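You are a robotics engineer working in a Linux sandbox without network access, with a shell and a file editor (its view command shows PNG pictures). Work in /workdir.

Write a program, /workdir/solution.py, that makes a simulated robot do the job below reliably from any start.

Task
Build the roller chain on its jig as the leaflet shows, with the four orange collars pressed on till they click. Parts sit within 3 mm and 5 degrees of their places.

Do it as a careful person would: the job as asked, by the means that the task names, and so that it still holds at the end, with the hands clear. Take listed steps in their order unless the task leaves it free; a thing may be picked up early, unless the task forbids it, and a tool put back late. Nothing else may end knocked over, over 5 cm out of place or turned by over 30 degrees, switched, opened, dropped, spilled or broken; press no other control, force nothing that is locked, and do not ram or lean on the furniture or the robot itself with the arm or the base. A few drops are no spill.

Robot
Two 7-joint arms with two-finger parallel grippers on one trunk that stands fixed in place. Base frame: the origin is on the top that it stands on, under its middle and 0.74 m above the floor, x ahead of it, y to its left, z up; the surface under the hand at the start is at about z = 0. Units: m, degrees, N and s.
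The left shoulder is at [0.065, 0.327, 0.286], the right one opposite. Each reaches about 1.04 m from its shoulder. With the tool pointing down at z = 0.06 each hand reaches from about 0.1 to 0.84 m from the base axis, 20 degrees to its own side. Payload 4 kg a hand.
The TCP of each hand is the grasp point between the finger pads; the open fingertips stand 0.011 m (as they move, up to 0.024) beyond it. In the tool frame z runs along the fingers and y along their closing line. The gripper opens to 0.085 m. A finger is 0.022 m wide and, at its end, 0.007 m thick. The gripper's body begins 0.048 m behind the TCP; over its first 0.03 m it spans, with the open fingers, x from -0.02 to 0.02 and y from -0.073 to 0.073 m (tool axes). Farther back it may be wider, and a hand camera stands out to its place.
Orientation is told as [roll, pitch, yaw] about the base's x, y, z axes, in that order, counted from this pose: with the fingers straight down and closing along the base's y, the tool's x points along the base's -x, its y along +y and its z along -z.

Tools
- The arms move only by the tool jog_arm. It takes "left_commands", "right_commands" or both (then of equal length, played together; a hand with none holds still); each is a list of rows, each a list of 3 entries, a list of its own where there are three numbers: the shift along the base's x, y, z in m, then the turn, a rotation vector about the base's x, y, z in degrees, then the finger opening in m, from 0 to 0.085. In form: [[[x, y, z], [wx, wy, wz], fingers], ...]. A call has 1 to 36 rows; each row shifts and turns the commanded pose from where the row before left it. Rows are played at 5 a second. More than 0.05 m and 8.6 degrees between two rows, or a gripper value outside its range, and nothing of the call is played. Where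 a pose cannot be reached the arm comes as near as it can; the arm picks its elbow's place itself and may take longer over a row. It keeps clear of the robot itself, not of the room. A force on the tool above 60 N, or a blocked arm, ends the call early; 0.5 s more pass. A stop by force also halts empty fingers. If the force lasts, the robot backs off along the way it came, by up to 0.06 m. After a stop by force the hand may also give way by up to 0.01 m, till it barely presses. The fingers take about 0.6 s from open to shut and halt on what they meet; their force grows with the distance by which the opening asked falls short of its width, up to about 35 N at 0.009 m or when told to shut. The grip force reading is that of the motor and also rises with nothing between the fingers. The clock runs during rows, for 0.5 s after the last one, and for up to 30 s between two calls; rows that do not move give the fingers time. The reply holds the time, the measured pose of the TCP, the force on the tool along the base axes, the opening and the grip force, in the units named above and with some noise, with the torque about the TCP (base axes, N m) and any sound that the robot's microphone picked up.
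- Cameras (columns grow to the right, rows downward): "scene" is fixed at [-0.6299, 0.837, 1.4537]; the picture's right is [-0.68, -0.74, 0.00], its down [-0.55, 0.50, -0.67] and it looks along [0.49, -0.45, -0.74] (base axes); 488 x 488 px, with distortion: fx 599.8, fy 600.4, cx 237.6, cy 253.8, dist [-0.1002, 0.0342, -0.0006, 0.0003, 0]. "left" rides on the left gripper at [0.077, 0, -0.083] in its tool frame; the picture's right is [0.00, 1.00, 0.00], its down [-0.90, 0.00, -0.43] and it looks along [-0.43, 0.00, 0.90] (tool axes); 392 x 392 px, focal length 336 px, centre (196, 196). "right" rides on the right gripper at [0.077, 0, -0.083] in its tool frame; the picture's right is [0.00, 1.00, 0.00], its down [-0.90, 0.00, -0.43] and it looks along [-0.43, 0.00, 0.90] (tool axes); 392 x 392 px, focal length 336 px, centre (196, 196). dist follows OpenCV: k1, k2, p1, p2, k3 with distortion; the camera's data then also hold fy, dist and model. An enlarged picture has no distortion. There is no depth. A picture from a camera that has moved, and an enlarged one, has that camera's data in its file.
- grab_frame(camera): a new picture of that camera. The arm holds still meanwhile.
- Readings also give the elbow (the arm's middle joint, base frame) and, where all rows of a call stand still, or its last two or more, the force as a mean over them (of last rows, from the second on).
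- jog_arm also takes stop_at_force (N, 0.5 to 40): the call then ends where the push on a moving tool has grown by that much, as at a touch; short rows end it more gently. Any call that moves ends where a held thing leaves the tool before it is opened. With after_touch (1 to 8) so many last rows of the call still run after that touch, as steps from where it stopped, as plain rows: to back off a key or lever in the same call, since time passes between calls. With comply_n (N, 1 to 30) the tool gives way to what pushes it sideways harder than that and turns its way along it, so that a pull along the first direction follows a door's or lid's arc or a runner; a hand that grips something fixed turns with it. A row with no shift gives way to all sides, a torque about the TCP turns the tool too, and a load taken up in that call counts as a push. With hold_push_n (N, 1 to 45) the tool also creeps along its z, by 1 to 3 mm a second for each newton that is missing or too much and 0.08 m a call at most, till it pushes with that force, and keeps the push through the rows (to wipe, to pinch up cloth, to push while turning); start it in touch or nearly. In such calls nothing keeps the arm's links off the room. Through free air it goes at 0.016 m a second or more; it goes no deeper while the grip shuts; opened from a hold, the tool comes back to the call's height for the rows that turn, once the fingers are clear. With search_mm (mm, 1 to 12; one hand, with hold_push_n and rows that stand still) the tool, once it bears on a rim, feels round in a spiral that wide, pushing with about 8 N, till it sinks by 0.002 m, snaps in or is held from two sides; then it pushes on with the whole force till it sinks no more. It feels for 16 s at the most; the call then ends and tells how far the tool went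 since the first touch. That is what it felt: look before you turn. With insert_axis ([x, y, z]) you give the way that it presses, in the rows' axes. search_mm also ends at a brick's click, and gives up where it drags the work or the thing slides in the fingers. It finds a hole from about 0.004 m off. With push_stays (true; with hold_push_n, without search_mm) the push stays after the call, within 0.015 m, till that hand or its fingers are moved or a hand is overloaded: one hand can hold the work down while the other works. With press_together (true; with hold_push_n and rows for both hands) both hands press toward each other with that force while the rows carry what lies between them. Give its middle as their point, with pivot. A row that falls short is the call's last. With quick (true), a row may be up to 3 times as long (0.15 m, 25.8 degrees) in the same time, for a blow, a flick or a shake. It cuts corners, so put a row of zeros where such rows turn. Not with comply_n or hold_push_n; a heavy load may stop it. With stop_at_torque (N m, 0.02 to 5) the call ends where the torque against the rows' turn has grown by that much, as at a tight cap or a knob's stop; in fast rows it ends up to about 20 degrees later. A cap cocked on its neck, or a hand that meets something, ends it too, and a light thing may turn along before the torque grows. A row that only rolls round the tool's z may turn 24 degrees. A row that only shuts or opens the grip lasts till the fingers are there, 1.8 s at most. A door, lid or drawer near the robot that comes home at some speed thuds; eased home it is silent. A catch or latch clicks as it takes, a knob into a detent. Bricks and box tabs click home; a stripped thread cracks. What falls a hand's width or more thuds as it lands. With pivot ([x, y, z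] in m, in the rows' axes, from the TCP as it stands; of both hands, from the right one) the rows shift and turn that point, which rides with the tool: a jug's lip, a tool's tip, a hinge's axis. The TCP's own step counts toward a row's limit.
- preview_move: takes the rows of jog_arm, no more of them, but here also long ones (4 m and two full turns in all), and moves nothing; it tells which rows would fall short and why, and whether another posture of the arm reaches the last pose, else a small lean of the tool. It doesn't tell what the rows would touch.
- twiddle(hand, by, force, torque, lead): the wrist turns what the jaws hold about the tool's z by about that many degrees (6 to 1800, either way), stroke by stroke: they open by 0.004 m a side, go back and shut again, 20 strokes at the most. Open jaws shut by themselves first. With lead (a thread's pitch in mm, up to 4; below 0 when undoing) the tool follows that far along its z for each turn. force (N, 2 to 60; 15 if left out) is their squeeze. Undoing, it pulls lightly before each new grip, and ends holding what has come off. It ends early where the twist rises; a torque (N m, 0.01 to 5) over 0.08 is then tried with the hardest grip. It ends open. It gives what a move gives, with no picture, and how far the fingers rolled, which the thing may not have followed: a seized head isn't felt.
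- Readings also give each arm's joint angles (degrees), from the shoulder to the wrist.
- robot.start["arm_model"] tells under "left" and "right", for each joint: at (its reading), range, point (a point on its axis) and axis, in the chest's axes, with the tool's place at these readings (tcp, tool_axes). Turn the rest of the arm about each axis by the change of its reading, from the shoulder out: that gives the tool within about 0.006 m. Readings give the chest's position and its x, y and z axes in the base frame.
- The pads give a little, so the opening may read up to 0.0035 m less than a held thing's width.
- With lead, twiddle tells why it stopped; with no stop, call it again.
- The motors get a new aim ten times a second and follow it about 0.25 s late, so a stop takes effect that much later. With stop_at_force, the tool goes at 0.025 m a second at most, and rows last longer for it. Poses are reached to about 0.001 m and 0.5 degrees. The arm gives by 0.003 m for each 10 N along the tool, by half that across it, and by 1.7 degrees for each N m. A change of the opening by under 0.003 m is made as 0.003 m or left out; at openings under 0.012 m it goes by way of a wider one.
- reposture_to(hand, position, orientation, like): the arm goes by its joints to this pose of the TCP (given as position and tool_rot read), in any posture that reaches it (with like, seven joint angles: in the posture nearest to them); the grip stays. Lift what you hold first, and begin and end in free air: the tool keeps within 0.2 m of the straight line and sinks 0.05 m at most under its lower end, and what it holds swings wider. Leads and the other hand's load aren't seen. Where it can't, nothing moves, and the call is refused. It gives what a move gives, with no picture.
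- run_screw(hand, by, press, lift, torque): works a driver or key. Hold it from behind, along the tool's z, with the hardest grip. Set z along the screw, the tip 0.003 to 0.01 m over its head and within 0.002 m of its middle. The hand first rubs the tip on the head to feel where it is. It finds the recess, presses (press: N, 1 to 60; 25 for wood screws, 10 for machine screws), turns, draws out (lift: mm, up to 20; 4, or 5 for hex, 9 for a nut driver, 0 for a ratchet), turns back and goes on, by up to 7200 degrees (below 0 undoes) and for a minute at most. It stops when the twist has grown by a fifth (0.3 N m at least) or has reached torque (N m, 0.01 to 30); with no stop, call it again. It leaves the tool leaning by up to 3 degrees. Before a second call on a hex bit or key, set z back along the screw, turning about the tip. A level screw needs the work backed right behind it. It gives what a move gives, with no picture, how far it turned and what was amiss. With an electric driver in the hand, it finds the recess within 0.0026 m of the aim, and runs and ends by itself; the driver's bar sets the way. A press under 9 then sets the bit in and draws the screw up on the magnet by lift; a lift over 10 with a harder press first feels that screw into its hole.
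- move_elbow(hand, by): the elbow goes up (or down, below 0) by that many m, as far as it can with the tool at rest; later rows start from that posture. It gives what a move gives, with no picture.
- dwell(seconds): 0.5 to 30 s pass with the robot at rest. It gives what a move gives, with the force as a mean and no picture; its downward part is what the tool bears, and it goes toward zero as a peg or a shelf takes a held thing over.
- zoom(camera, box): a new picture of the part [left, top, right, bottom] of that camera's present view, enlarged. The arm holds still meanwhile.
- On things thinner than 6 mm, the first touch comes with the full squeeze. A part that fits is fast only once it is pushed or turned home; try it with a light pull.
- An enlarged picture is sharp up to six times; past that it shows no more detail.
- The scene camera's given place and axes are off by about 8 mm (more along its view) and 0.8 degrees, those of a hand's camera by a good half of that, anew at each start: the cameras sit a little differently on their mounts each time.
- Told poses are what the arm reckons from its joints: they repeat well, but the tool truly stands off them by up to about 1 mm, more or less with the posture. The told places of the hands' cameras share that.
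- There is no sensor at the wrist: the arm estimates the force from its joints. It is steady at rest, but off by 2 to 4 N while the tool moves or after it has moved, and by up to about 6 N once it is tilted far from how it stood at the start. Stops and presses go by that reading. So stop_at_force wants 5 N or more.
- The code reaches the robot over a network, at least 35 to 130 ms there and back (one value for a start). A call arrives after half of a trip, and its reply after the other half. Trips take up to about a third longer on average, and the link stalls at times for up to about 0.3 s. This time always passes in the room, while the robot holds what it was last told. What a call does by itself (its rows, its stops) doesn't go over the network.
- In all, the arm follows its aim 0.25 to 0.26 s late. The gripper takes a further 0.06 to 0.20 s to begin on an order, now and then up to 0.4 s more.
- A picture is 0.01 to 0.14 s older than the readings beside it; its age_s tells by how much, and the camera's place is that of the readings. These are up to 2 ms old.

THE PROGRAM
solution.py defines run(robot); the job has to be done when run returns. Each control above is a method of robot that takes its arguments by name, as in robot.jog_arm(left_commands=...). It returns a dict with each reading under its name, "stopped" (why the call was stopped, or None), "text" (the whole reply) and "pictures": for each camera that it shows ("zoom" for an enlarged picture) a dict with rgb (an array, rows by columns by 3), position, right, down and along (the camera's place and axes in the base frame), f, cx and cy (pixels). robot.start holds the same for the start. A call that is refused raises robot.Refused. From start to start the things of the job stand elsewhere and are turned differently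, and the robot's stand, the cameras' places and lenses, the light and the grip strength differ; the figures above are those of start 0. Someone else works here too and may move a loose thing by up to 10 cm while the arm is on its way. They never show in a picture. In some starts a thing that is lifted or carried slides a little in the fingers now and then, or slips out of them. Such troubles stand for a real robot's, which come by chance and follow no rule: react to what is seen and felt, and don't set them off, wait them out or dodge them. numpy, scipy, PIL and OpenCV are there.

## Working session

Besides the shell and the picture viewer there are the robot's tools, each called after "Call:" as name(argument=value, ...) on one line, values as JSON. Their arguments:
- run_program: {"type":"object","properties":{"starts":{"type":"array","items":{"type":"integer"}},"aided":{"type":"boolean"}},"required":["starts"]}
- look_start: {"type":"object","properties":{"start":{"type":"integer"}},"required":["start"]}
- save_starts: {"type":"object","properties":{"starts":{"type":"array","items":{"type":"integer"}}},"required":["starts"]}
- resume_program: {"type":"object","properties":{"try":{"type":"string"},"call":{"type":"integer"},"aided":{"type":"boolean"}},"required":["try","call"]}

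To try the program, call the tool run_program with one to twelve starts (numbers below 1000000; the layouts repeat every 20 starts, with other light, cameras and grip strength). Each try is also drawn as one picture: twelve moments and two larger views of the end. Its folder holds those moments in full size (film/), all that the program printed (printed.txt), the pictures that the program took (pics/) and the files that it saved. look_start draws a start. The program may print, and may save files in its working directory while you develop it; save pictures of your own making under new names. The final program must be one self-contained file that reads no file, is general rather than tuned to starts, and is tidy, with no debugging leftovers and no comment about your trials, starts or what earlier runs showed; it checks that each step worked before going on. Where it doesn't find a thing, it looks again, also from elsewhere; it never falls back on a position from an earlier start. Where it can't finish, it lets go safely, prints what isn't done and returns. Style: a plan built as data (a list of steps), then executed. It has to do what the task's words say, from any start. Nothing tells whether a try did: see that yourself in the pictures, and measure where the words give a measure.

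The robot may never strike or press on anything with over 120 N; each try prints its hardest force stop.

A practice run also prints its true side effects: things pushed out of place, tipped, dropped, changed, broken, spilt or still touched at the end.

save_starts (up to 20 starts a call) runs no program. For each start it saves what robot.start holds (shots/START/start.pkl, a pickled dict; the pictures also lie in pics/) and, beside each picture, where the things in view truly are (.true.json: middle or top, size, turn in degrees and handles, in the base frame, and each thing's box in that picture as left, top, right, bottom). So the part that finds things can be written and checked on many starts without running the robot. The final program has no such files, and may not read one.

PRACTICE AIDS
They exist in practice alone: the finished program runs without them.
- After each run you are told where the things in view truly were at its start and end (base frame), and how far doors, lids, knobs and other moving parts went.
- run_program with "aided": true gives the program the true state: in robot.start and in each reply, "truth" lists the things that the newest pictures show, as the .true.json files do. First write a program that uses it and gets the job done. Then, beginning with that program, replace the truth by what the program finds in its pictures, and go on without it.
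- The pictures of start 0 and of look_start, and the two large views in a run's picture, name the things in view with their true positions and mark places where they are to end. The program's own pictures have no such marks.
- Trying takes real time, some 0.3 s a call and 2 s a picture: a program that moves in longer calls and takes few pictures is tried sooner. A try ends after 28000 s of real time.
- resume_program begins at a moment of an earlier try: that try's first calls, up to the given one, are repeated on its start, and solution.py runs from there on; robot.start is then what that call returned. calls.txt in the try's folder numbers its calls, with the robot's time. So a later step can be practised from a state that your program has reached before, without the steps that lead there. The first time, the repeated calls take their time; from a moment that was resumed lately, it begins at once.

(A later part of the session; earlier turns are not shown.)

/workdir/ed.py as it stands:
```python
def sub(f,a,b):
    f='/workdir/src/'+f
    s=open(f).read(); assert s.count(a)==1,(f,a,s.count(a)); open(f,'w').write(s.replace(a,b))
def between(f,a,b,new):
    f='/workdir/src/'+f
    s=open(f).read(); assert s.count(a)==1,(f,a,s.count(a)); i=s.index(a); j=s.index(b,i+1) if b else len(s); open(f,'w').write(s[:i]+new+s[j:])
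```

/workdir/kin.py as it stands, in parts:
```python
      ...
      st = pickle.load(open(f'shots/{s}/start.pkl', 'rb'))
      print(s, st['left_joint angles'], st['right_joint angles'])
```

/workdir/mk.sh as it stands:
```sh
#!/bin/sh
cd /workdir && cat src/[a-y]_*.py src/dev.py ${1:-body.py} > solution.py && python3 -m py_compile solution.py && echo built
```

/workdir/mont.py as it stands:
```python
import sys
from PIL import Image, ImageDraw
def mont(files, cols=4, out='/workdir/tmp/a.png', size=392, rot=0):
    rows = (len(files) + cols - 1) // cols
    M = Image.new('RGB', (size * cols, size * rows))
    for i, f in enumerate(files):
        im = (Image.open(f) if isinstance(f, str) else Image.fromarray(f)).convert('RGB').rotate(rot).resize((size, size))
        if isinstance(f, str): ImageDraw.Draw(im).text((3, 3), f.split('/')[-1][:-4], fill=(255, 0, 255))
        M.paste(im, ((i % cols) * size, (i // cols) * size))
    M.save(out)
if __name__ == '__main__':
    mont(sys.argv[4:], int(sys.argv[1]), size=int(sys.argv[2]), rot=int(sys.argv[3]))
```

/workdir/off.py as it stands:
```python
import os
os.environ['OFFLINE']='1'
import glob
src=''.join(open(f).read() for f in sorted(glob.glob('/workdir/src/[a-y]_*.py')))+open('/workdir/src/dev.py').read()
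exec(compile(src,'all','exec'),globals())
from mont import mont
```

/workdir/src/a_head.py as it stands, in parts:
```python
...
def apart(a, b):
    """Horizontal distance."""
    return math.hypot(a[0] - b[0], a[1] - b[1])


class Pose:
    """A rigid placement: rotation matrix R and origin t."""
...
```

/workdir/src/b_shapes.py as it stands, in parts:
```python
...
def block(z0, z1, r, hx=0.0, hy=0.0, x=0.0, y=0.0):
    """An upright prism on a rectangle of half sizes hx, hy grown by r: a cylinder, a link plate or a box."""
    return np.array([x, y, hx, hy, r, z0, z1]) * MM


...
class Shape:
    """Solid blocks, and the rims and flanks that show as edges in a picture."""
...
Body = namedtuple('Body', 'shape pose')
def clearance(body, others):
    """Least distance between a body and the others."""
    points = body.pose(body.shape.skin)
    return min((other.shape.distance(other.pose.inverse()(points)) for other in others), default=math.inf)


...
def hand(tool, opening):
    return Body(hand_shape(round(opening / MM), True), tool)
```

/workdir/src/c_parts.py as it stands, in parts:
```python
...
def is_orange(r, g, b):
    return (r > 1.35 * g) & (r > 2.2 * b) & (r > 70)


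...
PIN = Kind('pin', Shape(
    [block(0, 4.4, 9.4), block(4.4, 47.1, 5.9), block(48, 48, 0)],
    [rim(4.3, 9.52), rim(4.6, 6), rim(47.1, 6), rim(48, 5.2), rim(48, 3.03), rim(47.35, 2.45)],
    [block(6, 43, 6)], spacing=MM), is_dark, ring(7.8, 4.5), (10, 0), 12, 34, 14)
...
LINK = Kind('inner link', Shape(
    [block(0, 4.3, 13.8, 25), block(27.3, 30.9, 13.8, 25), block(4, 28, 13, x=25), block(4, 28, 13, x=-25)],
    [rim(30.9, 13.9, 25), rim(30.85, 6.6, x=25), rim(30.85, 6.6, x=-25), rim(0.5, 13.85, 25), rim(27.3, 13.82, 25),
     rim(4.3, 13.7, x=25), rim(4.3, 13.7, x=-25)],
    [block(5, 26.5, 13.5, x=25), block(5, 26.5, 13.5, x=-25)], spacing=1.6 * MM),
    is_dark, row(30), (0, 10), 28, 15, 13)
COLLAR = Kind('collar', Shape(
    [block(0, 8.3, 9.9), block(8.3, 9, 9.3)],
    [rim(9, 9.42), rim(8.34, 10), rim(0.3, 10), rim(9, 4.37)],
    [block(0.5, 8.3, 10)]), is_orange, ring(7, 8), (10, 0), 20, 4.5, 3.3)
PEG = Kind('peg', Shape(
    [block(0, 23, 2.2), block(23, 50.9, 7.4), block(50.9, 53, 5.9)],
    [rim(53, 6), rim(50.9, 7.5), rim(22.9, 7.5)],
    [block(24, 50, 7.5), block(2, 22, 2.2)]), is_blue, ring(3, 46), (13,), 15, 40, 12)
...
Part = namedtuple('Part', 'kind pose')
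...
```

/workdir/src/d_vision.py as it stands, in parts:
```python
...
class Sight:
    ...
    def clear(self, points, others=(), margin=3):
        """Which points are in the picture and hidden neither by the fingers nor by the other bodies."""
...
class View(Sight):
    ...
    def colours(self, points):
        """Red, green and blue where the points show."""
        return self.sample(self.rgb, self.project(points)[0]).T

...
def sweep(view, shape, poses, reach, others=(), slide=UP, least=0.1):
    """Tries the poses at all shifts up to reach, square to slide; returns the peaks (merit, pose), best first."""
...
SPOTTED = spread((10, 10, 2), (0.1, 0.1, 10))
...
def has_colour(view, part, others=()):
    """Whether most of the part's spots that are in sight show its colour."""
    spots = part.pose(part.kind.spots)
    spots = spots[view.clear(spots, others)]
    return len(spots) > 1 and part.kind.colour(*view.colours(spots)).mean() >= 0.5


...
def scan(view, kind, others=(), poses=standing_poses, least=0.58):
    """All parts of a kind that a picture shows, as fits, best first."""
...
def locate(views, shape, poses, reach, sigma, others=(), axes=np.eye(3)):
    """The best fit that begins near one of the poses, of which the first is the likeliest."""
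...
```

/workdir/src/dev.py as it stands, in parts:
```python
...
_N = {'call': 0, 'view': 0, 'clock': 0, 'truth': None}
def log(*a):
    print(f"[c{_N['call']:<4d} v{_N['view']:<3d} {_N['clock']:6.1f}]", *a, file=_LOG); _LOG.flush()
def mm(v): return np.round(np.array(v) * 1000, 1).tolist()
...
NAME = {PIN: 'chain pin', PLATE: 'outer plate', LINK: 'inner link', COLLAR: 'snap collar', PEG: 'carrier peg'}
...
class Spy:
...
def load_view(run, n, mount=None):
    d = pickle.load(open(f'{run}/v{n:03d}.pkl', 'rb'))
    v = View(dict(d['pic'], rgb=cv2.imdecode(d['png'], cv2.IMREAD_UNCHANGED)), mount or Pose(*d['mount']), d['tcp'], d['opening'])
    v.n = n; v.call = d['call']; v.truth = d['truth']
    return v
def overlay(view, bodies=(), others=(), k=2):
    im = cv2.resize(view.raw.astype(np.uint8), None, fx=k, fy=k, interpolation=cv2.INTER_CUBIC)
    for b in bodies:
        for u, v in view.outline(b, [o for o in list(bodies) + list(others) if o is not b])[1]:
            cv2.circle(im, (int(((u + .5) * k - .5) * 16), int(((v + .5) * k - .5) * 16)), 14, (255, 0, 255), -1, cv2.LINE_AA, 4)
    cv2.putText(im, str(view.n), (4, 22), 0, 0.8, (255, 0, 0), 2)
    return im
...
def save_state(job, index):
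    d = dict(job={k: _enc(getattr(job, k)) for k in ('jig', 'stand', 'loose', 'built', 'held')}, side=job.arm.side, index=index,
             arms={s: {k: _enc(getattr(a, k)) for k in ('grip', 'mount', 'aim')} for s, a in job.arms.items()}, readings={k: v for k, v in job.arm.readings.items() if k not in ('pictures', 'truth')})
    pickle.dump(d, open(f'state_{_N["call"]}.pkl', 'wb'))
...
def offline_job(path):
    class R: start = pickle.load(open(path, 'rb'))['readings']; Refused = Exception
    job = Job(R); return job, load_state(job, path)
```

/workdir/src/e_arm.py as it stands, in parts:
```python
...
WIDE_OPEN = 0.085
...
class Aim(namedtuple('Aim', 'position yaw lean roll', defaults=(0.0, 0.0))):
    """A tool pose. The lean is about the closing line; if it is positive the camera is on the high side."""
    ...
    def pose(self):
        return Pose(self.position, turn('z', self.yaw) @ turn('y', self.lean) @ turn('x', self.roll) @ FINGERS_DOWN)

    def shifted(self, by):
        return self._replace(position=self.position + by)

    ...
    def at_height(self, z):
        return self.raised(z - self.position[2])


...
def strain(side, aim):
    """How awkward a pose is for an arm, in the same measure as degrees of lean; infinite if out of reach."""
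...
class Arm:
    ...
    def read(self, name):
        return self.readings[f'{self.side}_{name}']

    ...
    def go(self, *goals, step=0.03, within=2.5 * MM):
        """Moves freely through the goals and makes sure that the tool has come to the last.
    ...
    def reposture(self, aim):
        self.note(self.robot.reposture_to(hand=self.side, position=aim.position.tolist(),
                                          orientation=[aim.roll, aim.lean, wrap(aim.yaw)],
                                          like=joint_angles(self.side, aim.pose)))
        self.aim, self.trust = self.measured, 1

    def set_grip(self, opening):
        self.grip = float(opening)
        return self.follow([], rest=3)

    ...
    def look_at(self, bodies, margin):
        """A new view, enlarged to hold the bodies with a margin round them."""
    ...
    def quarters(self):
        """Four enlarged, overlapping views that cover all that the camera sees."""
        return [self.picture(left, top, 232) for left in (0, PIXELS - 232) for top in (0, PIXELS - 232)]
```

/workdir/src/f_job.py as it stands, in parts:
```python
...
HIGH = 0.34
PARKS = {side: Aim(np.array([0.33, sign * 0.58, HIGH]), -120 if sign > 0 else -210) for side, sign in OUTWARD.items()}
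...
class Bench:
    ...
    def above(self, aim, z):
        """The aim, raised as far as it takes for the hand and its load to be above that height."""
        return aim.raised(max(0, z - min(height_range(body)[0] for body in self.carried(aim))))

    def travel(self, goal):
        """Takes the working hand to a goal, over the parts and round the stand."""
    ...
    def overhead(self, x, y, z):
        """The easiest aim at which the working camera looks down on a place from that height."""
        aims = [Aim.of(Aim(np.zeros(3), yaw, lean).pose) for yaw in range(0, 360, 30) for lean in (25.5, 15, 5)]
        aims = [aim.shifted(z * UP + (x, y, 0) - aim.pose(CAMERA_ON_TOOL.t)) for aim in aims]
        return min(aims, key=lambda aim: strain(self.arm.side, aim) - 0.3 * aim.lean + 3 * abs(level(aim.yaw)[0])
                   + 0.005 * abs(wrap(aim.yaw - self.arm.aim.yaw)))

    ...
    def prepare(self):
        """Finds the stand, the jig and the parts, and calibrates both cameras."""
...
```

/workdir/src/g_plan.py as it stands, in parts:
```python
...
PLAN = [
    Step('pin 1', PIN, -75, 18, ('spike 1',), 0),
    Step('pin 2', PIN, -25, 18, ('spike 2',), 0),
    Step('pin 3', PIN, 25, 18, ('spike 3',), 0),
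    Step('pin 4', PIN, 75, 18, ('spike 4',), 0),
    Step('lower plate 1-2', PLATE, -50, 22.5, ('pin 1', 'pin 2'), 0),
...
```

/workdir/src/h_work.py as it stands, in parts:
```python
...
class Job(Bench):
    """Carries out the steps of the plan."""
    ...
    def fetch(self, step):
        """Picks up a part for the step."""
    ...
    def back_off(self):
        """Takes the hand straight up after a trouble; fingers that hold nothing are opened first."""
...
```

```bash
cd /workdir; cat > t10.py <<'E'
exec(open('off.py').read())
job,i=offline_job('runs/018_start26/state_292.pkl')
ims=[]
for n in list(range(12,16))+list(range(117,121)):
    v=load_view('runs/018_start26',n,job.arms['left'].mount)
    fits=scan(v,COLLAR,job.stand,least=0.3)
    print(n,[(mm(f.pose.t),round(f.score,2),f.count) for f in fits])
    for p in [(0.197,0.725),(0.178,0.677),(0.159,0.629),(0.14,0.58)]:
        part=Part(COLLAR,Pose((*p,0.01)))
        if v.clear(part.pose(part.shape.corners)).all():
            f=locate([v],COLLAR.shape,[part.pose],0.005,SPOTTED)
            print('    ',p,round(f.score,2),f.count,mm(f.pose.t),has_colour(v,Part(COLLAR,f.pose)),v.colours(f.pose(COLLAR.spots)).mean(1), sweep(v,COLLAR.shape,[part.pose],0.005)[0][0])
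            if len(ims)<4 and p[0]==0.197 or p[0]==0.14 and len(ims)<4: ims.append(overlay(v,[],k=2))
mont(ims,2,'tmp/a.png',700)
E
python3 t10.py
```

```text
12 [([139.7, 580.6, 6.9], np.float64(0.72), 160), ([158.6, 629.3, 7.1], np.float64(0.72), 161), ([177.5, 677.9, 8.1], np.float64(0.67), 160)]
     (0.197, 0.725) 0.66 161 [196.3, 726.2, 9.2] False [221.7115 148.471  106.0202] 0.7280836
     (0.178, 0.677) 0.67 160 [177.6, 677.9, 8.1] True [220.9615 144.0002  99.4123] 0.75099283
     (0.159, 0.629) 0.72 161 [158.6, 629.3, 7.2] True [219.823  135.9294  85.7922] 0.77672964
     (0.14, 0.58) 0.72 160 [139.8, 580.5, 7.1] True [218.3593 128.8972  73.8258] 0.7826295
13 [([140.1, 580.6, 7.9], np.float64(0.73), 160), ([158.4, 629.4, 6.9], np.float64(0.71), 161)]
     (0.159, 0.629) 0.71 161 [158.5, 629.3, 7.2] True [223.3793 138.75    87.8384] 0.7822242
     (0.14, 0.58) 0.73 160 [140.1, 580.6, 7.9] True [222.4988 131.6155  74.9104] 0.79009295
14 []
15 []
117 []Traceback (most recent call last):
  File "/workdir/t10.py", line 12, in <module>
    print('    ',p,round(f.score,2),f.count,mm(f.pose.t),has_colour(v,Part(COLLAR,f.pose)),v.colours(f.pose(COLLAR.spots)).mean(1), sweep(v,COLLAR.shape,[part.pose],0.005)[0][0])
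                                                                                                                                    ~~~~~~~~~~~~~~~~~~~~~~~~~~~~~~~~~~~~~~~^^^
IndexError: list index out of range
```

View /workdir/tmp/a.png

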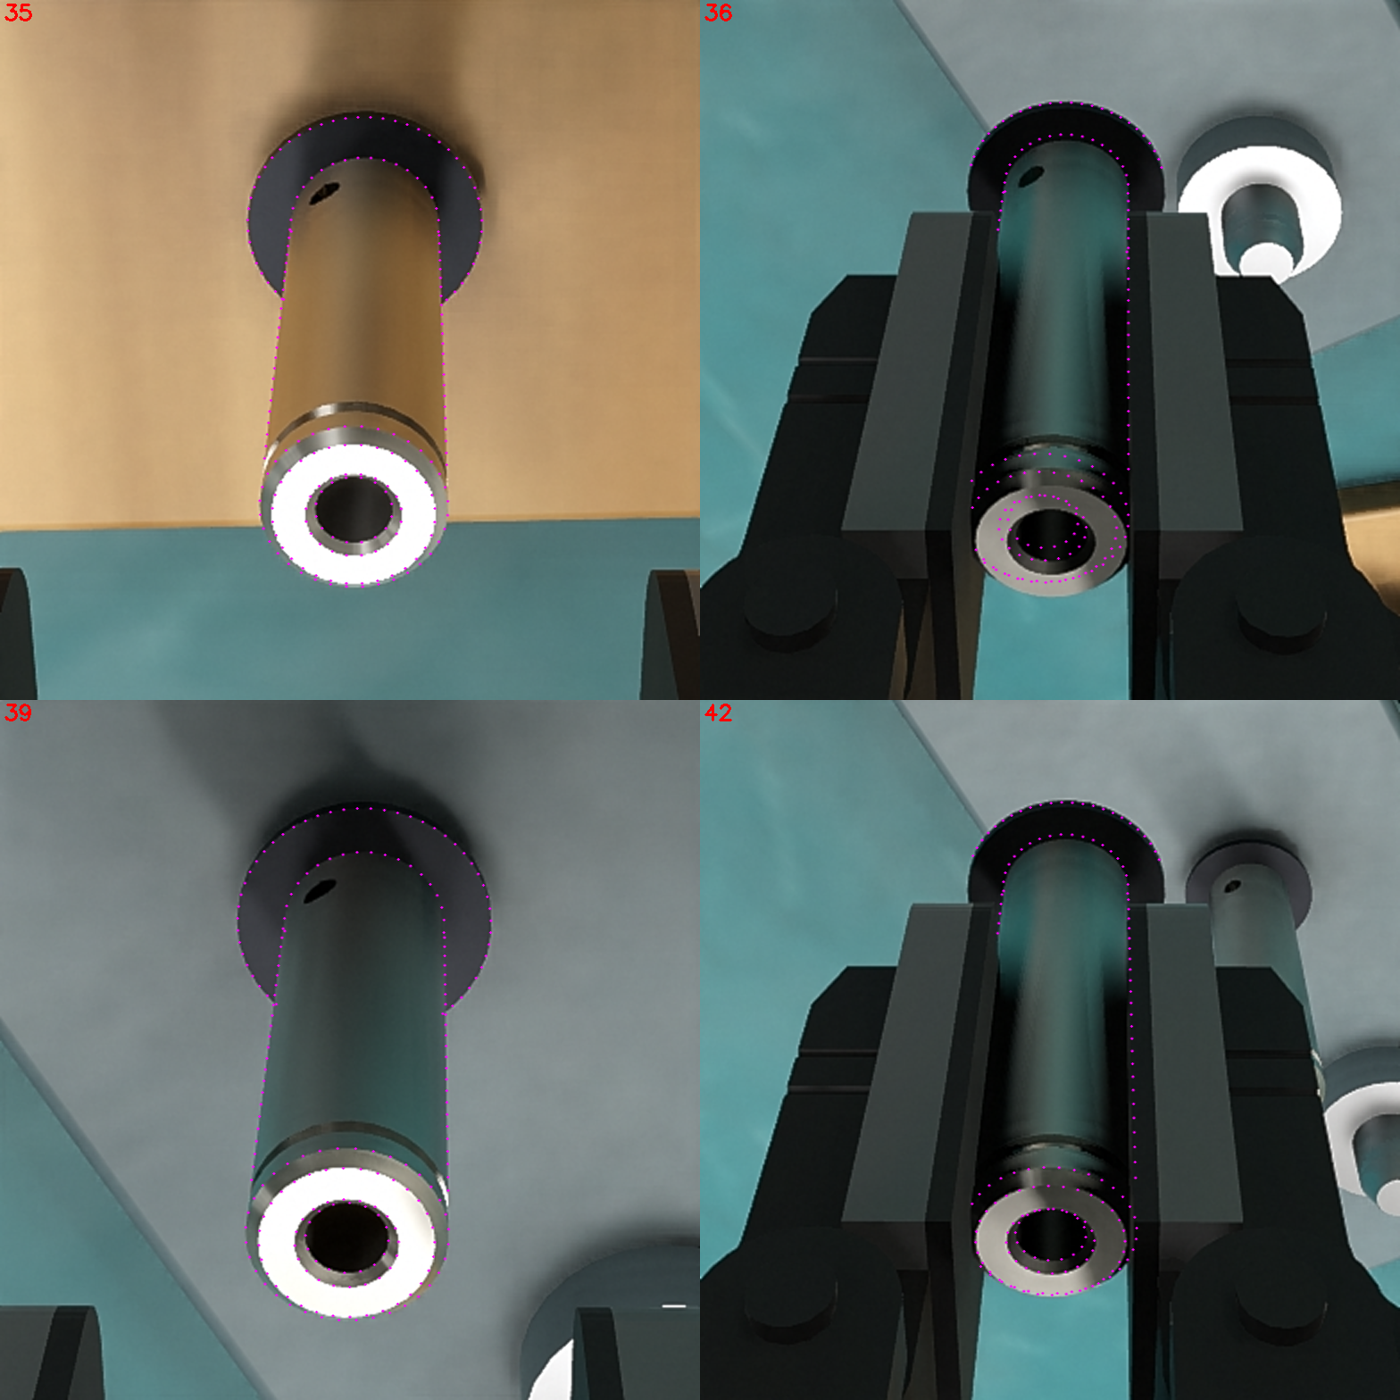

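```bash
cd /workdir; sed -n '/STEP collar 4/,$p' runs/018_start30/log.txt | cut -c1-170 | head -14; cat > t10.py <<'E'
exec(open('off.py').read())
ims=[overlay(load_view('runs/018_start26',n)) for n in (12,117,118)]+[overlay(load_view('runs/018_start30',n)) for n in (119,120,125,126,127,129)]
mont(ims,3,'tmp/a.png',520)
E
python3 t10.py
```

```text
[c339  v125  704.0] STEP collar 4 95
[c339  v125  704.0]   grasp 22.5 left <[197.0, 456.9, 38.0] y-135.0 l-15.0 r0.0>
[c341  v126  709.9]    pinpoint [194.3, 454.0, 10.9] -0.4 0.82 err[0.3, 0.0, 0.4] tilt 180
[c343  v127  712.1]    pinpoint [194.4, 453.7, 10.6] -0.8 0.79 err[0.4, -0.3, 0.1] tilt 180
[c345  v127  716.6]    gripped 20.0 26.9 [0.7, -0.4, -0.2] miss [0.4, -0.0, 0.1]
[c346  v127  719.0]   seating 12.1 <[274.2, 49.5, 90.4] y-133.8 l-14.8 r-0.2>
[c348  v128  724.2]    held 0.76 149 moved [-0.7, 0.4, -0.8] [ 1.4 -0.9 -0.3] err[-0.7, -0.5, -0.4] tilt 178
[c349  v129  724.2]    support pin 4 0.88 104 [75.1, -0.0, 65.9] 0.2
[c351  v130  726.6]    held 0.74 148 moved [0.0, -0.0, -0.1] [ 0.6 -0.  -0.1] err[-0.4, -0.5, 0.3] tilt 179
[c352  v130  728.5]    start [-0.5, -0.0, 6.7] [-0.2, -0.6, 0.4]
[c353  v130  732.6]    > jog_arm stopped in row 17 (left hand): the force on the tool changed by as much as was asked; the commanded pose now lies on the |  [273.5, 49.3,
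[c353  v130  732.6]    end [0.8, -0.4, 3.0] [-0.2, 0.2, 0.5] [0.02, 0.23, 0.1] 20.0
[c353  v130  732.6]   RETRY the collar did not go home
[c355  v130  735.7]   seating 15.9 <[271.9, 39.9, 89.5] y105.7 l-13.9 r1.9>
```

View /workdir/tmp/a.png

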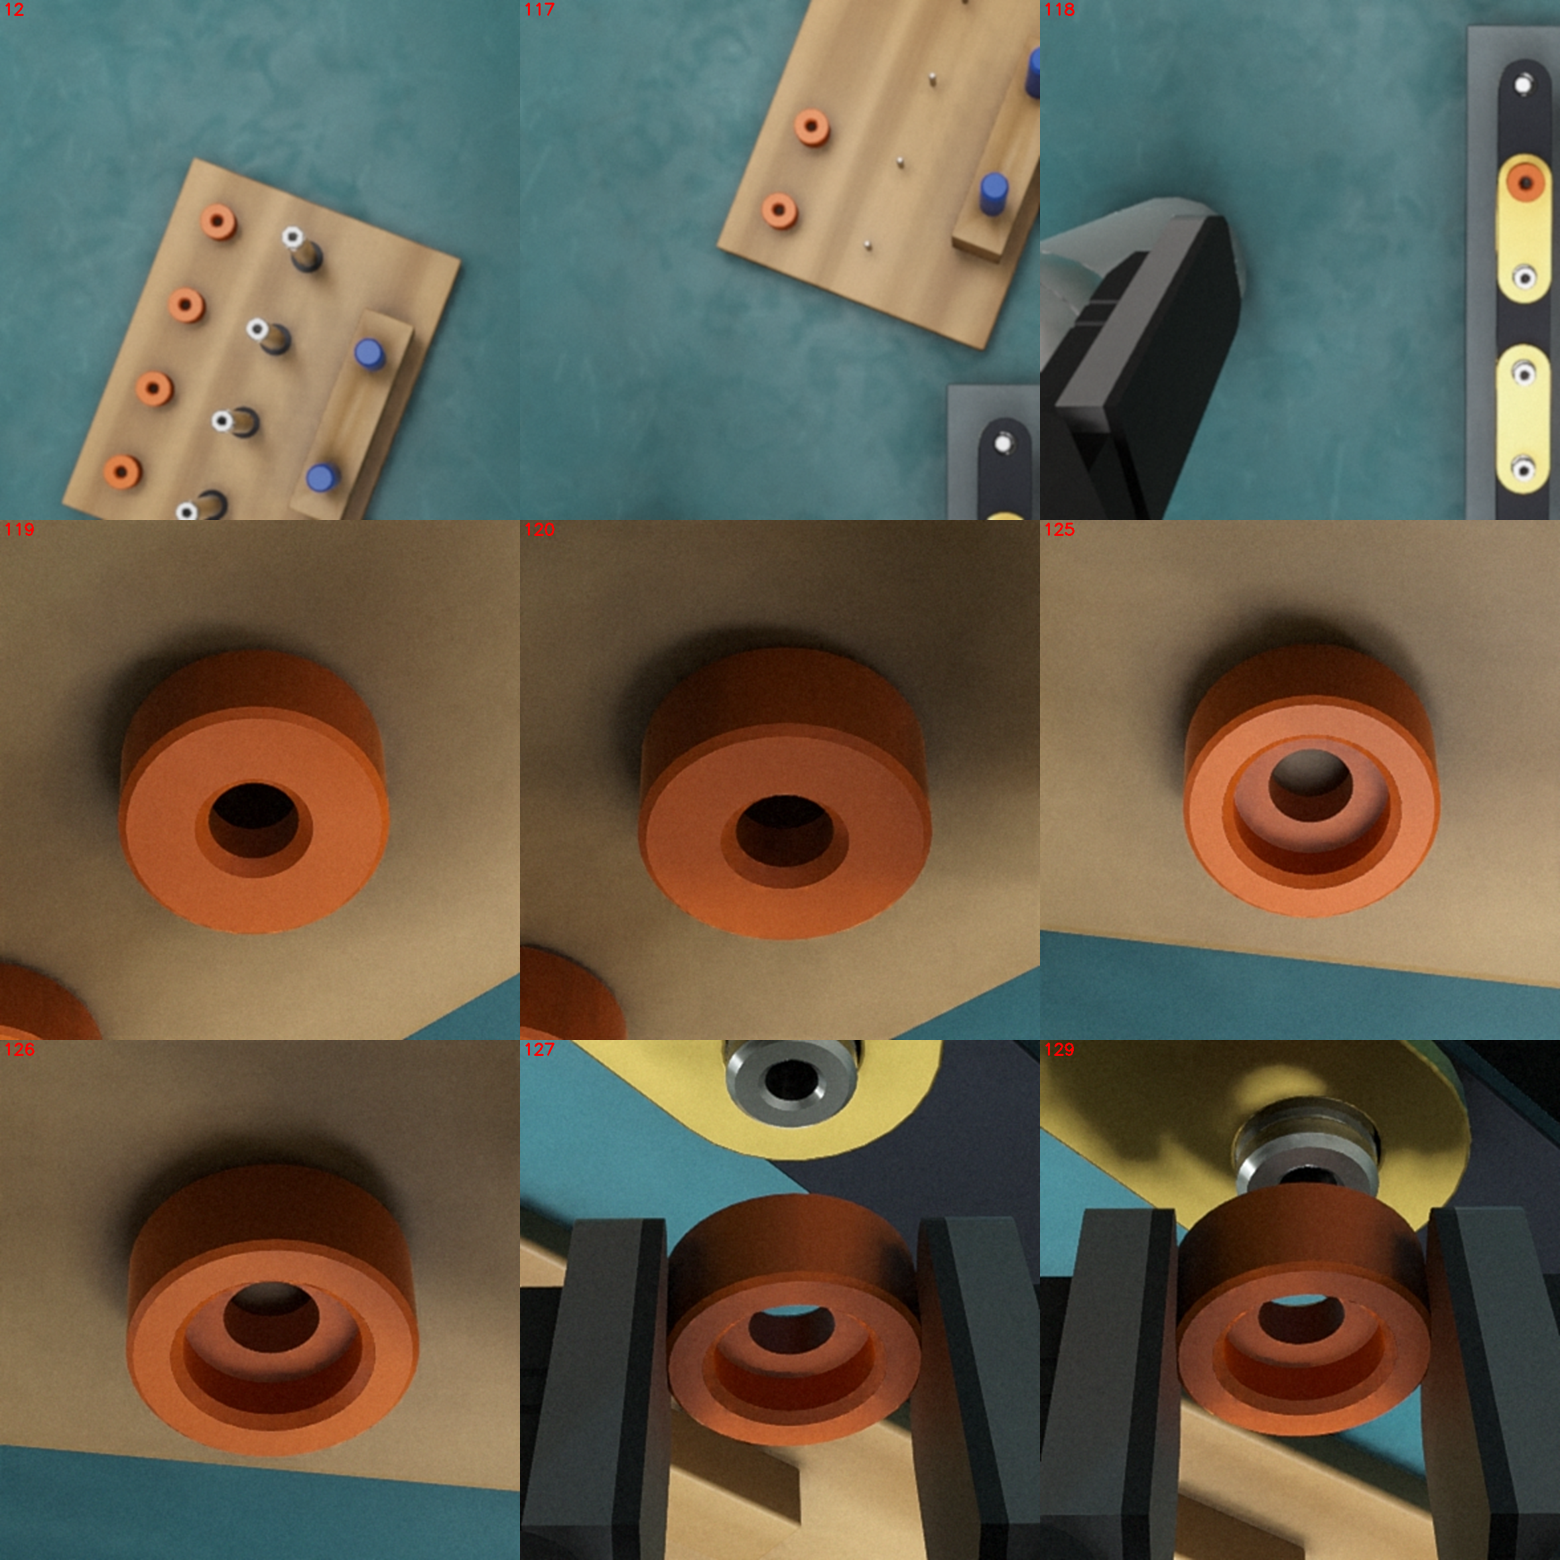

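```bash
cd /workdir; python3 - <<'E'
from ed import *
sub('c_parts.py','return (r > 1.35 * g) & (r > 2.2 * b) & (r > 70)','return (r > 1.33 * g) & (r > 1.6 * b) & (r > 55)')
E
cat > body_drop.py <<'E'
def run(robot):
    robot = Spy(robot)
    job = Job(robot)
    rng = np.random.default_rng(int(abs(robot.start['left_joint angles'][0] * 10 + robot.start['right_joint angles'][1] * 1000)))
    job.prepare()
    save_state(job, 0)
    job.lacking = lambda kind: 0
    for index in (0, 15, 11, 6, 4, 1, 16, 12, 7, 2, 13):
        step = PLAN[index]
        job.seating = lambda side, step, held: (0, None)
        job.tried = []
        try:
            log('STEP', step.name)
            job.fetch(step)
            arm = job.arm
            kind = step.kind
            share = rng.uniform(0.1, 1.0)
            goal = arm.aim.position * (1 - share) + share * job.jig((rng.uniform(-0.1, 0.1), 0, 0.05))
            aims = [job.above(Aim(goal, arm.aim.yaw + dy, lean), job.ceiling) for dy in (0, 45, -45, 90, -90, 180) for lean in ((30, -30, 40) if kind in (PIN, PEG, COLLAR) else (0, 10, -10))]
            aim = min(aims, key=lambda a: strain(arm.side, a))
            if kind is LINK: aim = job.above(aim._replace(roll=50), job.ceiling)
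            if kind is LINK and strain(arm.side, aim) > 20: aim = job.above(aim._replace(roll=-50), job.ceiling)
            job.travel(aim)
            arm.set_grip(0.06); job.held = None
            job.travel(job.above(arm.aim._replace(lean=0, roll=0), 0.12)) if strain(arm.side, arm.aim._replace(lean=0, roll=0)) < 20 else None
            arm.grip = WIDE_OPEN
            over = job.overhead(*aim.position[:2], 0.3)
            if clearance(hand(over.pose, WIDE_OPEN), job.stand) < 0.02: over = job.overhead(*aim.position[:2], HIGH + 0.115)
            job.travel(over)
            views = arm.quarters()
            ts = [t for v in views for t in (_N['truth'] or []) if t['name'] == NAME[kind]]
            log('DROP', kind.name, mm(aim.position), 'views', views[0].n, sorted(ts, key=lambda t: apart(t['centre'], aim.position))[:1])
            if ts:
                t = min(ts, key=lambda t: apart(t['centre'], aim.position))
                arm.grip = kind.opening
                for lean in (45, 0):
                    aims = [Aim(np.array(t['centre']), yaw, lean) for yaw in range(0, 360, 30)]
                    aims = [job.above(a.shifted(-0.008 * a.pose.R[:, 2]), job.ceiling) for a in aims]
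                    aim = min(aims, key=lambda a: strain(arm.side, a) + 100 * (clearance(hand(a.pose, 0.06), job.stand) < 0.02))
                    if strain(arm.side, aim) < 20:
                        job.travel(aim)
                        v = arm.look_at([Body(Shape([block(-10, 10, 25 if kind is not COLLAR else 10)]), Pose(t['centre']))], 0.012)
                        log('CLOSE', v.n)
        except Trouble as t:
            log('TROUBLE', t)
            job.held = None
            job.arm.set_grip(0.06)
            job.back_off()
            try:
                job.arm.go(job.arm.aim.at_height(HIGH)); job.arm.reposture(PARKS[job.arm.side])
            except Exception as e: log('X', e)
E
./mk.sh body_drop.py
```

```text
built
```

Call:
run_program(starts=[24,22,27,25], aided=true)

```text
start 24: the program ran to its end; ended at 561 s after 263 calls; force stops 0; side effects: none; picture: runs/019_start24/film.png
truly, at the start (base frame, m): chain jig middle [0.27, 0.02, 0.019], turned -90.0 degrees; chain pin middle [0.374, 0.414, 0.034], turned -123.0 degrees; chain pin middle [0.346, 0.37, 0.034], turned -53.0 degrees; chain pin middle [0.318, 0.327, 0.034], turned 17.0 degrees; chain pin middle [0.289, 0.283, 0.034], turned 87.0 degrees; carrier peg middle [0.401, 0.345, 0.04], turned 57.0 degrees; carrier peg middle [0.363, 0.286, 0.04], turned 57.0 degrees; outer plate middle [0.185, -0.253, 0.022], turned -89.0 degrees; outer plate middle [0.188, -0.365, 0.022], turned -89.0 degrees; outer plate middle [0.245, -0.251, 0.022], turned -89.0 degrees; outer plate middle [0.248, -0.363, 0.022], turned -89.0 degrees; inner link middle [0.334, -0.23, 0.015], turned -116.0 degrees; inner link middle [0.357, -0.356, 0.015], turned -84.0 degrees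; inner link middle [0.426, -0.258, 0.015], turned -113.0 degrees; snap collar middle [0.328, 0.444, 0.015], turned 57.0 degrees; snap collar middle [0.3, 0.4, 0.015], turned 57.0 degrees
truly, at the end (base frame, m): chain jig middle [0.27, 0.02, 0.019], turned -90.0 degrees; chain pin middle [0.347, 0.079, 0.008], turned 174.0 degrees; chain pin middle [0.328, 0.089, 0.008], turned 9.0 degrees; chain pin middle [0.318, 0.327, 0.034], turned 17.0 degrees; chain pin middle [0.255, 0.099, 0.026], turned 173.0 degrees; carrier peg middle [0.329, 0.179, 0.008], turned -32.0 degrees; carrier peg middle [0.286, -0.047, 0.026], turned 104.0 degrees; outer plate middle [0.185, -0.253, 0.022], turned -89.0 degrees; outer plate middle [0.188, -0.365, 0.022], turned -89.0 degrees; outer plate middle [0.216, -0.025, 0.002], turned -89.0 degrees; outer plate middle [0.248, -0.363, 0.022], turned -89.0 degrees; inner link middle [0.272, 0.047, 0.032], turned -119.0 degrees; inner link middle [0.357, -0.356, 0.015], turned -84.0 degrees; inner link middle [0.426, -0.258, 0.015], turned -113.0 degrees; snap collar middle [0.31, 0.247, 0.015], turned 60.0 degrees; snap collar middle [0.318, 0.074, 0.01], turned 114.0 degrees

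start 22: the program ran to its end; ended at 482 s after 242 calls; force stops 0; side effects: none; picture: runs/019_start22/film.png
truly, at the start (base frame, m): chain jig middle [0.27, 0.22, 0.019], turned -90.0 degrees; chain pin middle [0.307, 0.614, 0.034], turned -115.0 degrees; chain pin middle [0.285, 0.567, 0.034], turned -45.0 degrees; chain pin middle [0.263, 0.52, 0.034], turned 25.0 degrees; chain pin middle [0.241, 0.473, 0.034], turned 95.0 degrees; carrier peg middle [0.343, 0.55, 0.04], turned 65.0 degrees; carrier peg middle [0.313, 0.487, 0.04], turned 65.0 degrees; outer plate middle [0.14, -0.083, 0.022], turned -59.0 degrees; outer plate middle [0.197, -0.18, 0.022], turned -59.0 degrees; outer plate middle [0.192, -0.053, 0.022], turned -59.0 degrees; outer plate middle [0.249, -0.149, 0.022], turned -59.0 degrees; inner link middle [0.349, -0.039, 0.015], turned -95.0 degrees; inner link middle [0.366, -0.154, 0.015], turned -106.0 degrees; inner link middle [0.466, -0.113, 0.015], turned -88.0 degrees; snap collar middle [0.257, 0.638, 0.015], turned 65.0 degrees; snap collar middle [0.235, 0.591, 0.015], turned 65.0 degrees
truly, at the end (base frame, m): chain jig middle [0.27, 0.22, 0.019], turned -90.0 degrees; chain pin middle [0.285, 0.362, 0.024], turned -168.0 degrees; chain pin middle [0.29, 0.274, 0.026], turned -9.0 degrees; chain pin middle [0.265, 0.507, 0.018], turned -116.0 degrees; chain pin middle [0.241, 0.473, 0.034], turned 95.0 degrees; carrier peg middle [0.318, 0.297, 0.008], turned 0.0 degrees; carrier peg middle [0.313, 0.487, 0.04], turned 65.0 degrees; outer plate middle [0.14, -0.083, 0.022], turned -59.0 degrees; outer plate middle [0.197, -0.18, 0.022], turned -59.0 degrees; outer plate middle [0.217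, 0.036, 0.002], turned -59.0 degrees; outer plate middle [0.249, -0.149, 0.022], turned -59.0 degrees; inner link middle [0.276, 0.029, 0.025], turned -91.0 degrees; inner link middle [0.324, 0.005, 0.018], turned -44.0 degrees; inner link middle [0.466, -0.113, 0.015], turned -88.0 degrees; snap collar middle [0.213, 0.225, 0.005], turned 37.0 degrees; snap collar middle [0.212, 0.464, 0.015], turned 68.0 degrees

start 27: the program ran to its end; ended at 527 s after 251 calls; force stops 0; side effects: none; picture: runs/019_start27/film.png
truly, at the start (base frame, m): chain jig middle [0.27, 0.02, 0.019], turned -90.0 degrees; chain pin middle [0.362, 0.449, 0.034], turned -82.0 degrees; chain pin middle [0.369, 0.398, 0.034], turned -12.0 degrees; chain pin middle [0.376, 0.346, 0.034], turned 58.0 degrees; chain pin middle [0.383, 0.294, 0.034], turned 128.0 degrees; carrier peg middle [0.427, 0.414, 0.04], turned 98.0 degrees; carrier peg middle [0.436, 0.345, 0.04], turned 98.0 degrees; outer plate middle [0.177, -0.228, 0.022], turned -86.0 degrees; outer plate middle [0.185, -0.34, 0.022], turned -86.0 degrees; outer plate middle [0.237, -0.224, 0.022], turned -86.0 degrees; outer plate middle [0.245, -0.336, 0.022], turned -86.0 degrees; inner link middle [0.37, -0.214, 0.015], turned -105.0 degrees; inner link middle [0.39, -0.33, 0.015], turned -100.0 degrees; inner link middle [0.518, -0.295, 0.015], turned -119.0 degrees; snap collar middle [0.307, 0.442, 0.015], turned 98.0 degrees; snap collar middle [0.314, 0.39, 0.015], turned 98.0 degrees
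truly, at the end (base frame, m): chain jig middle [0.27, 0.02, 0.019], turned -90.0 degrees; chain pin middle [0.33, 0.227, 0.008], turned -43.0 degrees; carrier peg middle [0.32, 0.121, 0.027], turned -163.0 degrees; outer plate middle [0.177, -0.228, 0.022], turned -86.0 degrees; outer plate middle [0.185, -0.34, 0.022], turned -86.0 degrees; outer plate middle [0.245, -0.336, 0.022], turned -86.0 degrees; inner link middle [0.44, -0.253, 0.015], turned -110.0 degrees; inner link middle [0.39, -0.33, 0.015], turned -100.0 degrees; inner link middle [0.541, -0.25, 0.015], turned -121.0 degrees; snap collar middle [0.252, 0.227, 0.005], turned 117.0 degrees; snap collar middle [0.314, 0.39, 0.015], turned 98.0 degrees; snap collar middle [0.248, 0.249, 0.01], turned 90.0 degrees; pin board middle [0.372, 0.372, 0.018], turned -82.0 degrees; setting ring middle [0.37, -0.605, 0.009], turned -115.0 degrees; setting ring middle [0.35, -0.51, 0.009], turned -40.0 degrees; setting ring middle [0.27, -0.62, 0.009], turned -65.0 degrees

start 25: the program ran to its end; ended at 500 s after 239 calls; force stops 0; side effects: none; picture: runs/019_start25/film.png
truly, at the start (base frame, m): chain jig middle [0.27, 0.32, 0.019], turned -90.0 degrees; chain pin middle [0.198, 0.743, 0.034], turned -62.0 degrees; chain pin middle [0.222, 0.697, 0.034], turned 8.0 degrees; chain pin middle [0.247, 0.651, 0.034], turned 78.0 degrees; chain pin middle [0.272, 0.605, 0.034], turned 148.0 degrees; carrier peg middle [0.271, 0.733, 0.04], turned 118.0 degrees; carrier peg middle [0.304, 0.672, 0.04], turned 118.0 degrees; outer plate middle [0.199, 0.055, 0.022], turned -71.0 degrees; outer plate middle [0.236, -0.051, 0.022], turned -71.0 degrees; outer plate middle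 [0.256, 0.075, 0.022], turned -71.0 degrees; outer plate middle [0.292, -0.031, 0.022], turned -71.0 degrees; inner link middle [0.39, 0.086, 0.015], turned -103.0 degrees; inner link middle [0.384, -0.102, 0.015], turned -119.0 degrees; inner link middle [0.534, 0.045, 0.015], turned -59.0 degrees; snap collar middle [0.149, 0.716, 0.015], turned 118.0 degrees; snap collar middle [0.174, 0.671, 0.015], turned 118.0 degrees
truly, at the end (base frame, m): chain jig middle [0.27, 0.32, 0.019], turned -90.0 degrees; chain pin middle [0.258, 0.395, 0.026], turned 6.0 degrees; chain pin middle [0.247, 0.542, 0.013], turned 38.0 degrees; chain pin middle [0.298, 0.535, 0.008], turned -14.0 degrees; chain pin middle [0.272, 0.605, 0.034], turned 148.0 degrees; carrier peg middle [0.331, 0.564, 0.008], turned 31.0 degrees; carrier peg middle [0.289, 0.578, 0.017], turned -180.0 degrees; outer plate middle [0.199, 0.055, 0.022], turned -71.0 degrees; outer plate middle [0.236, -0.051, 0.022], turned -71.0 degrees; outer plate middle [0.256, 0.075, 0.022], turned -71.0 degrees; outer plate middle [0.292, -0.031, 0.022], turned -71.0 degrees; inner link middle [0.266, 0.285, 0.032], turned -145.0 degrees; inner link middle [0.384, -0.102, 0.015], turned -119.0 degrees; inner link middle [0.266, 0.285, 0.061], turned -57.0 degrees; snap collar middle [0.149, 0.716, 0.015], turned 118.0 degrees; snap collar middle [0.174, 0.671, 0.015], turned 118.0 degrees
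```

```bash
cd /workdir; ./mk.sh; grep -hE 'DROP|TROUBLE|X ' runs/019_start*/log.txt | cut -c21- | sed "s/'name'.*'centre'//; s/'size'//" | cut -c1-170
```

```text
built
DROP pin [281.2, 380.3, 127.0] views 36 [{: [0.285, 0.362, 0.024], : [0.019, 0.019, 0.048], 'yaw': -168.0, 'tilt': 90, 'foot_top_z': [0.011, 0.037]}]
TROUBLE the left arm does not reach its place
DROP collar [269.5, 273.6, 111.3] views 43 [{: [0.213, 0.225, 0.005], : [0.02, 0.02, 0.009], 'yaw': 37.0, 'tilt': 0, 'foot_top_z': [0.0, 0.009]}]
DROP inner link [318.2, 30.6, 116.7] views 49 [{: [0.279, 0.029, 0.025], : [0.078, 0.028, 0.031], 'yaw': -93.0, 'tilt': 164, 'foot_top_z': [0.0, 0.051]}]
DROP outer plate [218.9, 37.5, 107.4] views 57 [{: [0.217, 0.036, 0.002], : [0.078, 0.028, 0.004], 'yaw': -59.0, 'tilt': 0, 'foot_top_z': [0.0, 0.004]}]
DROP pin [272.9, 286.5, 127.2] views 65 [{: [0.29, 0.274, 0.026], : [0.019, 0.019, 0.048], 'yaw': -9.0, 'tilt': 94, 'foot_top_z': [0.012, 0.039]}]
DROP peg [315.0, 415.3, 129.9] views 72 [{: [0.313, 0.487, 0.04], : [0.015, 0.015, 0.053], 'yaw': 65.0, 'tilt': 0, 'foot_top_z': [0.013, 0.066]}]
DROP collar [248.3, 436.5, 111.9] views 79 [{: [0.212, 0.464, 0.015], : [0.02, 0.02, 0.009], 'yaw': 68.0, 'tilt': 180, 'foot_top_z': [0.01, 0.019]}]
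DROP inner link [323.2, 21.6, 116.7] views 85 [{: [0.324, 0.005, 0.018], : [0.078, 0.028, 0.031], 'yaw': -44.0, 'tilt': 74, 'foot_top_z': [0.0, 0.035]}]
TROUBLE the left arm does not reach its place
DROP collar [230.7, 424.4, 110.9] views 95 [{: [0.212, 0.464, 0.015], : [0.02, 0.02, 0.009], 'yaw': 68.0, 'tilt': 180, 'foot_top_z': [0.01, 0.019]}]
DROP pin [299.4, 92.1, 127.0] views 36 [{: [0.347, 0.078, 0.008], : [0.019, 0.019, 0.048], 'yaw': 174.0, 'tilt': 94, 'foot_top_z': [-0.006, 0.021]}]
DROP peg [338.5, 194.3, 129.6] views 44 [{: [0.329, 0.179, 0.008], : [0.015, 0.015, 0.053], 'yaw': -32.0, 'tilt': 90, 'foot_top_z': [-0.001, 0.016]}]
DROP collar [303.7, 256.8, 111.6] views 52 [{: [0.31, 0.247, 0.015], : [0.02, 0.02, 0.009], 'yaw': 60.0, 'tilt': 180, 'foot_top_z': [0.01, 0.019]}]
TROUBLE the left arm does not reach its place
DROP outer plate [263.5, -25.1, 116.1] views 59 [{: [0.216, -0.025, 0.002], : [0.078, 0.028, 0.004], 'yaw': -89.0, 'tilt': 0, 'foot_top_z': [0.0, 0.004]}]
DROP pin [276.3, 121.9, 126.5] views 67 [{: [0.255, 0.099, 0.026], : [0.019, 0.019, 0.048], 'yaw': 173.0, 'tilt': 94, 'foot_top_z': [0.012, 0.039]}]
DROP peg [296.5, 31.3, 130.4] views 75 [{: [0.286, -0.047, 0.026], : [0.015, 0.015, 0.053], 'yaw': 104.0, 'tilt': 90, 'foot_top_z': [0.017, 0.034]}]
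DROP collar [279.4, 128.0, 110.3] views 83 [{: [0.314, 0.084, 0.01], : [0.02, 0.02, 0.009], 'yaw': -55.0, 'tilt': 90, 'foot_top_z': [-0.003, 0.022]}]
DROP inner link [279.5, 26.2, 116.7] views 91 [{: [0.272, 0.047, 0.032], : [0.078, 0.028, 0.031], 'yaw': -119.0, 'tilt': 90, 'foot_top_z': [0.018, 0.046]}]
DROP pin [275.9, 118.7, 127.5] views 99 [{: [0.255, 0.099, 0.026], : [0.019, 0.019, 0.048], 'yaw': 173.0, 'tilt': 94, 'foot_top_z': [0.012, 0.039]}]
DROP collar [259.4, 82.6, 111.1] views 106 [{: [0.318, 0.074, 0.01], : [0.02, 0.02, 0.009], 'yaw': 114.0, 'tilt': 90, 'foot_top_z': [-0.004, 0.024]}]
DROP pin [259.7, 376.4, 126.4] views 35 [{: [0.258, 0.395, 0.026], : [0.019, 0.019, 0.048], 'yaw': 6.0, 'tilt': 94, 'foot_top_z': [0.012, 0.039]}]
DROP peg [288.9, 545.0, 130.7] views 41 [{: [0.289, 0.578, 0.017], : [0.015, 0.015, 0.053], 'yaw': -180.0, 'tilt': 90, 'foot_top_z': [0.008, 0.027]}]
DROP collar [240.7, 474.7, 111.6] views 49 [{: [0.174, 0.671, 0.015], : [0.02, 0.02, 0.009], 'yaw': 118.0, 'tilt': 0, 'foot_top_z': [0.01, 0.019]}]
DROP inner link [295.8, 280.4, 117.6] views 57 [{: [0.266, 0.285, 0.032], : [0.078, 0.028, 0.031], 'yaw': -145.0, 'tilt': 90, 'foot_top_z': [0.018, 0.046]}]
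TROUBLE the left arm does not reach its place
DROP pin [256.7, 534.3, 127.5] views 63 [{: [0.298, 0.535, 0.008], : [0.019, 0.019, 0.048], 'yaw': -14.0, 'tilt': 94, 'foot_top_z': [-0.006, 0.021]}]
DROP peg [270.8, 669.9, 130.1] views 71 [{: [0.289, 0.578, 0.017], : [0.015, 0.015, 0.053], 'yaw': -180.0, 'tilt': 90, 'foot_top_z': [0.008, 0.027]}]
TROUBLE the left arm was stopped: stopped in row 5 (left hand): the arm was blocked (forearm on something outside); the commanded pose is now the measured one
DROP collar [264.0, 403.2, 111.7] views 77 [{: [0.174, 0.671, 0.015], : [0.02, 0.02, 0.009], 'yaw': 118.0, 'tilt': 0, 'foot_top_z': [0.01, 0.019]}]
DROP inner link [286.8, 283.0, 117.3] views 85 [{: [0.266, 0.285, 0.032], : [0.078, 0.028, 0.031], 'yaw': -145.0, 'tilt': 90, 'foot_top_z': [0.018, 0.046]}]
DROP pin [241.7, 549.9, 126.3] views 91 [{: [0.247, 0.542, 0.013], : [0.019, 0.019, 0.048], 'yaw': 38.0, 'tilt': 107, 'foot_top_z': [-0.006, 0.032]}]
TROUBLE no collar is known that an arm can take
DROP pin [276.4, 86.7, 125.6] views 36 [{: [0.289, 0.097, 0.025], : [0.019, 0.019, 0.048], 'yaw': -35.0, 'tilt': 94, 'foot_top_z': [0.011, 0.039]}]
DROP peg [340.5, 151.5, 128.8] views 44 [{: [0.32, 0.121, 0.027], : [0.015, 0.015, 0.053], 'yaw': -163.0, 'tilt': 180, 'foot_top_z': [0.0, 0.053]}]
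DROP collar [294.5, 99.2, 110.5] views 52 [{: [0.314, 0.39, 0.015], : [0.02, 0.02, 0.009], 'yaw': 98.0, 'tilt': 0, 'foot_top_z': [0.01, 0.019]}]
DROP inner link [439.5, -189.5, 116.7] views 59 [{: [0.37, -0.214, 0.015], : [0.078, 0.028, 0.031], 'yaw': -105.0, 'tilt': 0, 'foot_top_z': [0.0, 0.031]}]
DROP outer plate [268.5, -29.2, 114.5] views 67 [{: [0.269, -0.028, 0.02], : [0.078, 0.028, 0.004], 'yaw': -86.0, 'tilt': 0, 'foot_top_z': [0.018, 0.022]}]
DROP pin [335.9, 201.2, 126.6] views 75 [{: [0.34, 0.219, 0.008], : [0.019, 0.019, 0.048], 'yaw': 154.0, 'tilt': 94, 'foot_top_z': [-0.006, 0.021]}]
DROP peg [345.9, 211.1, 130.4] views 82 [{: [0.32, 0.121, 0.027], : [0.015, 0.015, 0.053], 'yaw': -163.0, 'tilt': 180, 'foot_top_z': [0.0, 0.053]}]
DROP collar [291.9, 235.2, 111.8] views 90 [{: [0.252, 0.227, 0.005], : [0.02, 0.02, 0.009], 'yaw': 117.0, 'tilt': 180, 'foot_top_z': [0.0, 0.009]}]
TROUBLE the left arm does not reach its place
DROP pin [313.1, 185.2, 126.7] views 96 [{: [0.33, 0.227, 0.008], : [0.019, 0.019, 0.048], 'yaw': -43.0, 'tilt': 94, 'foot_top_z': [-0.006, 0.021]}]
DROP collar [309.2, 249.1, 111.4] views 103 [{: [0.252, 0.227, 0.005], : [0.02, 0.02, 0.009], 'yaw': 117.0, 'tilt': 180, 'foot_top_z': [0.0, 0.009]}]
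```

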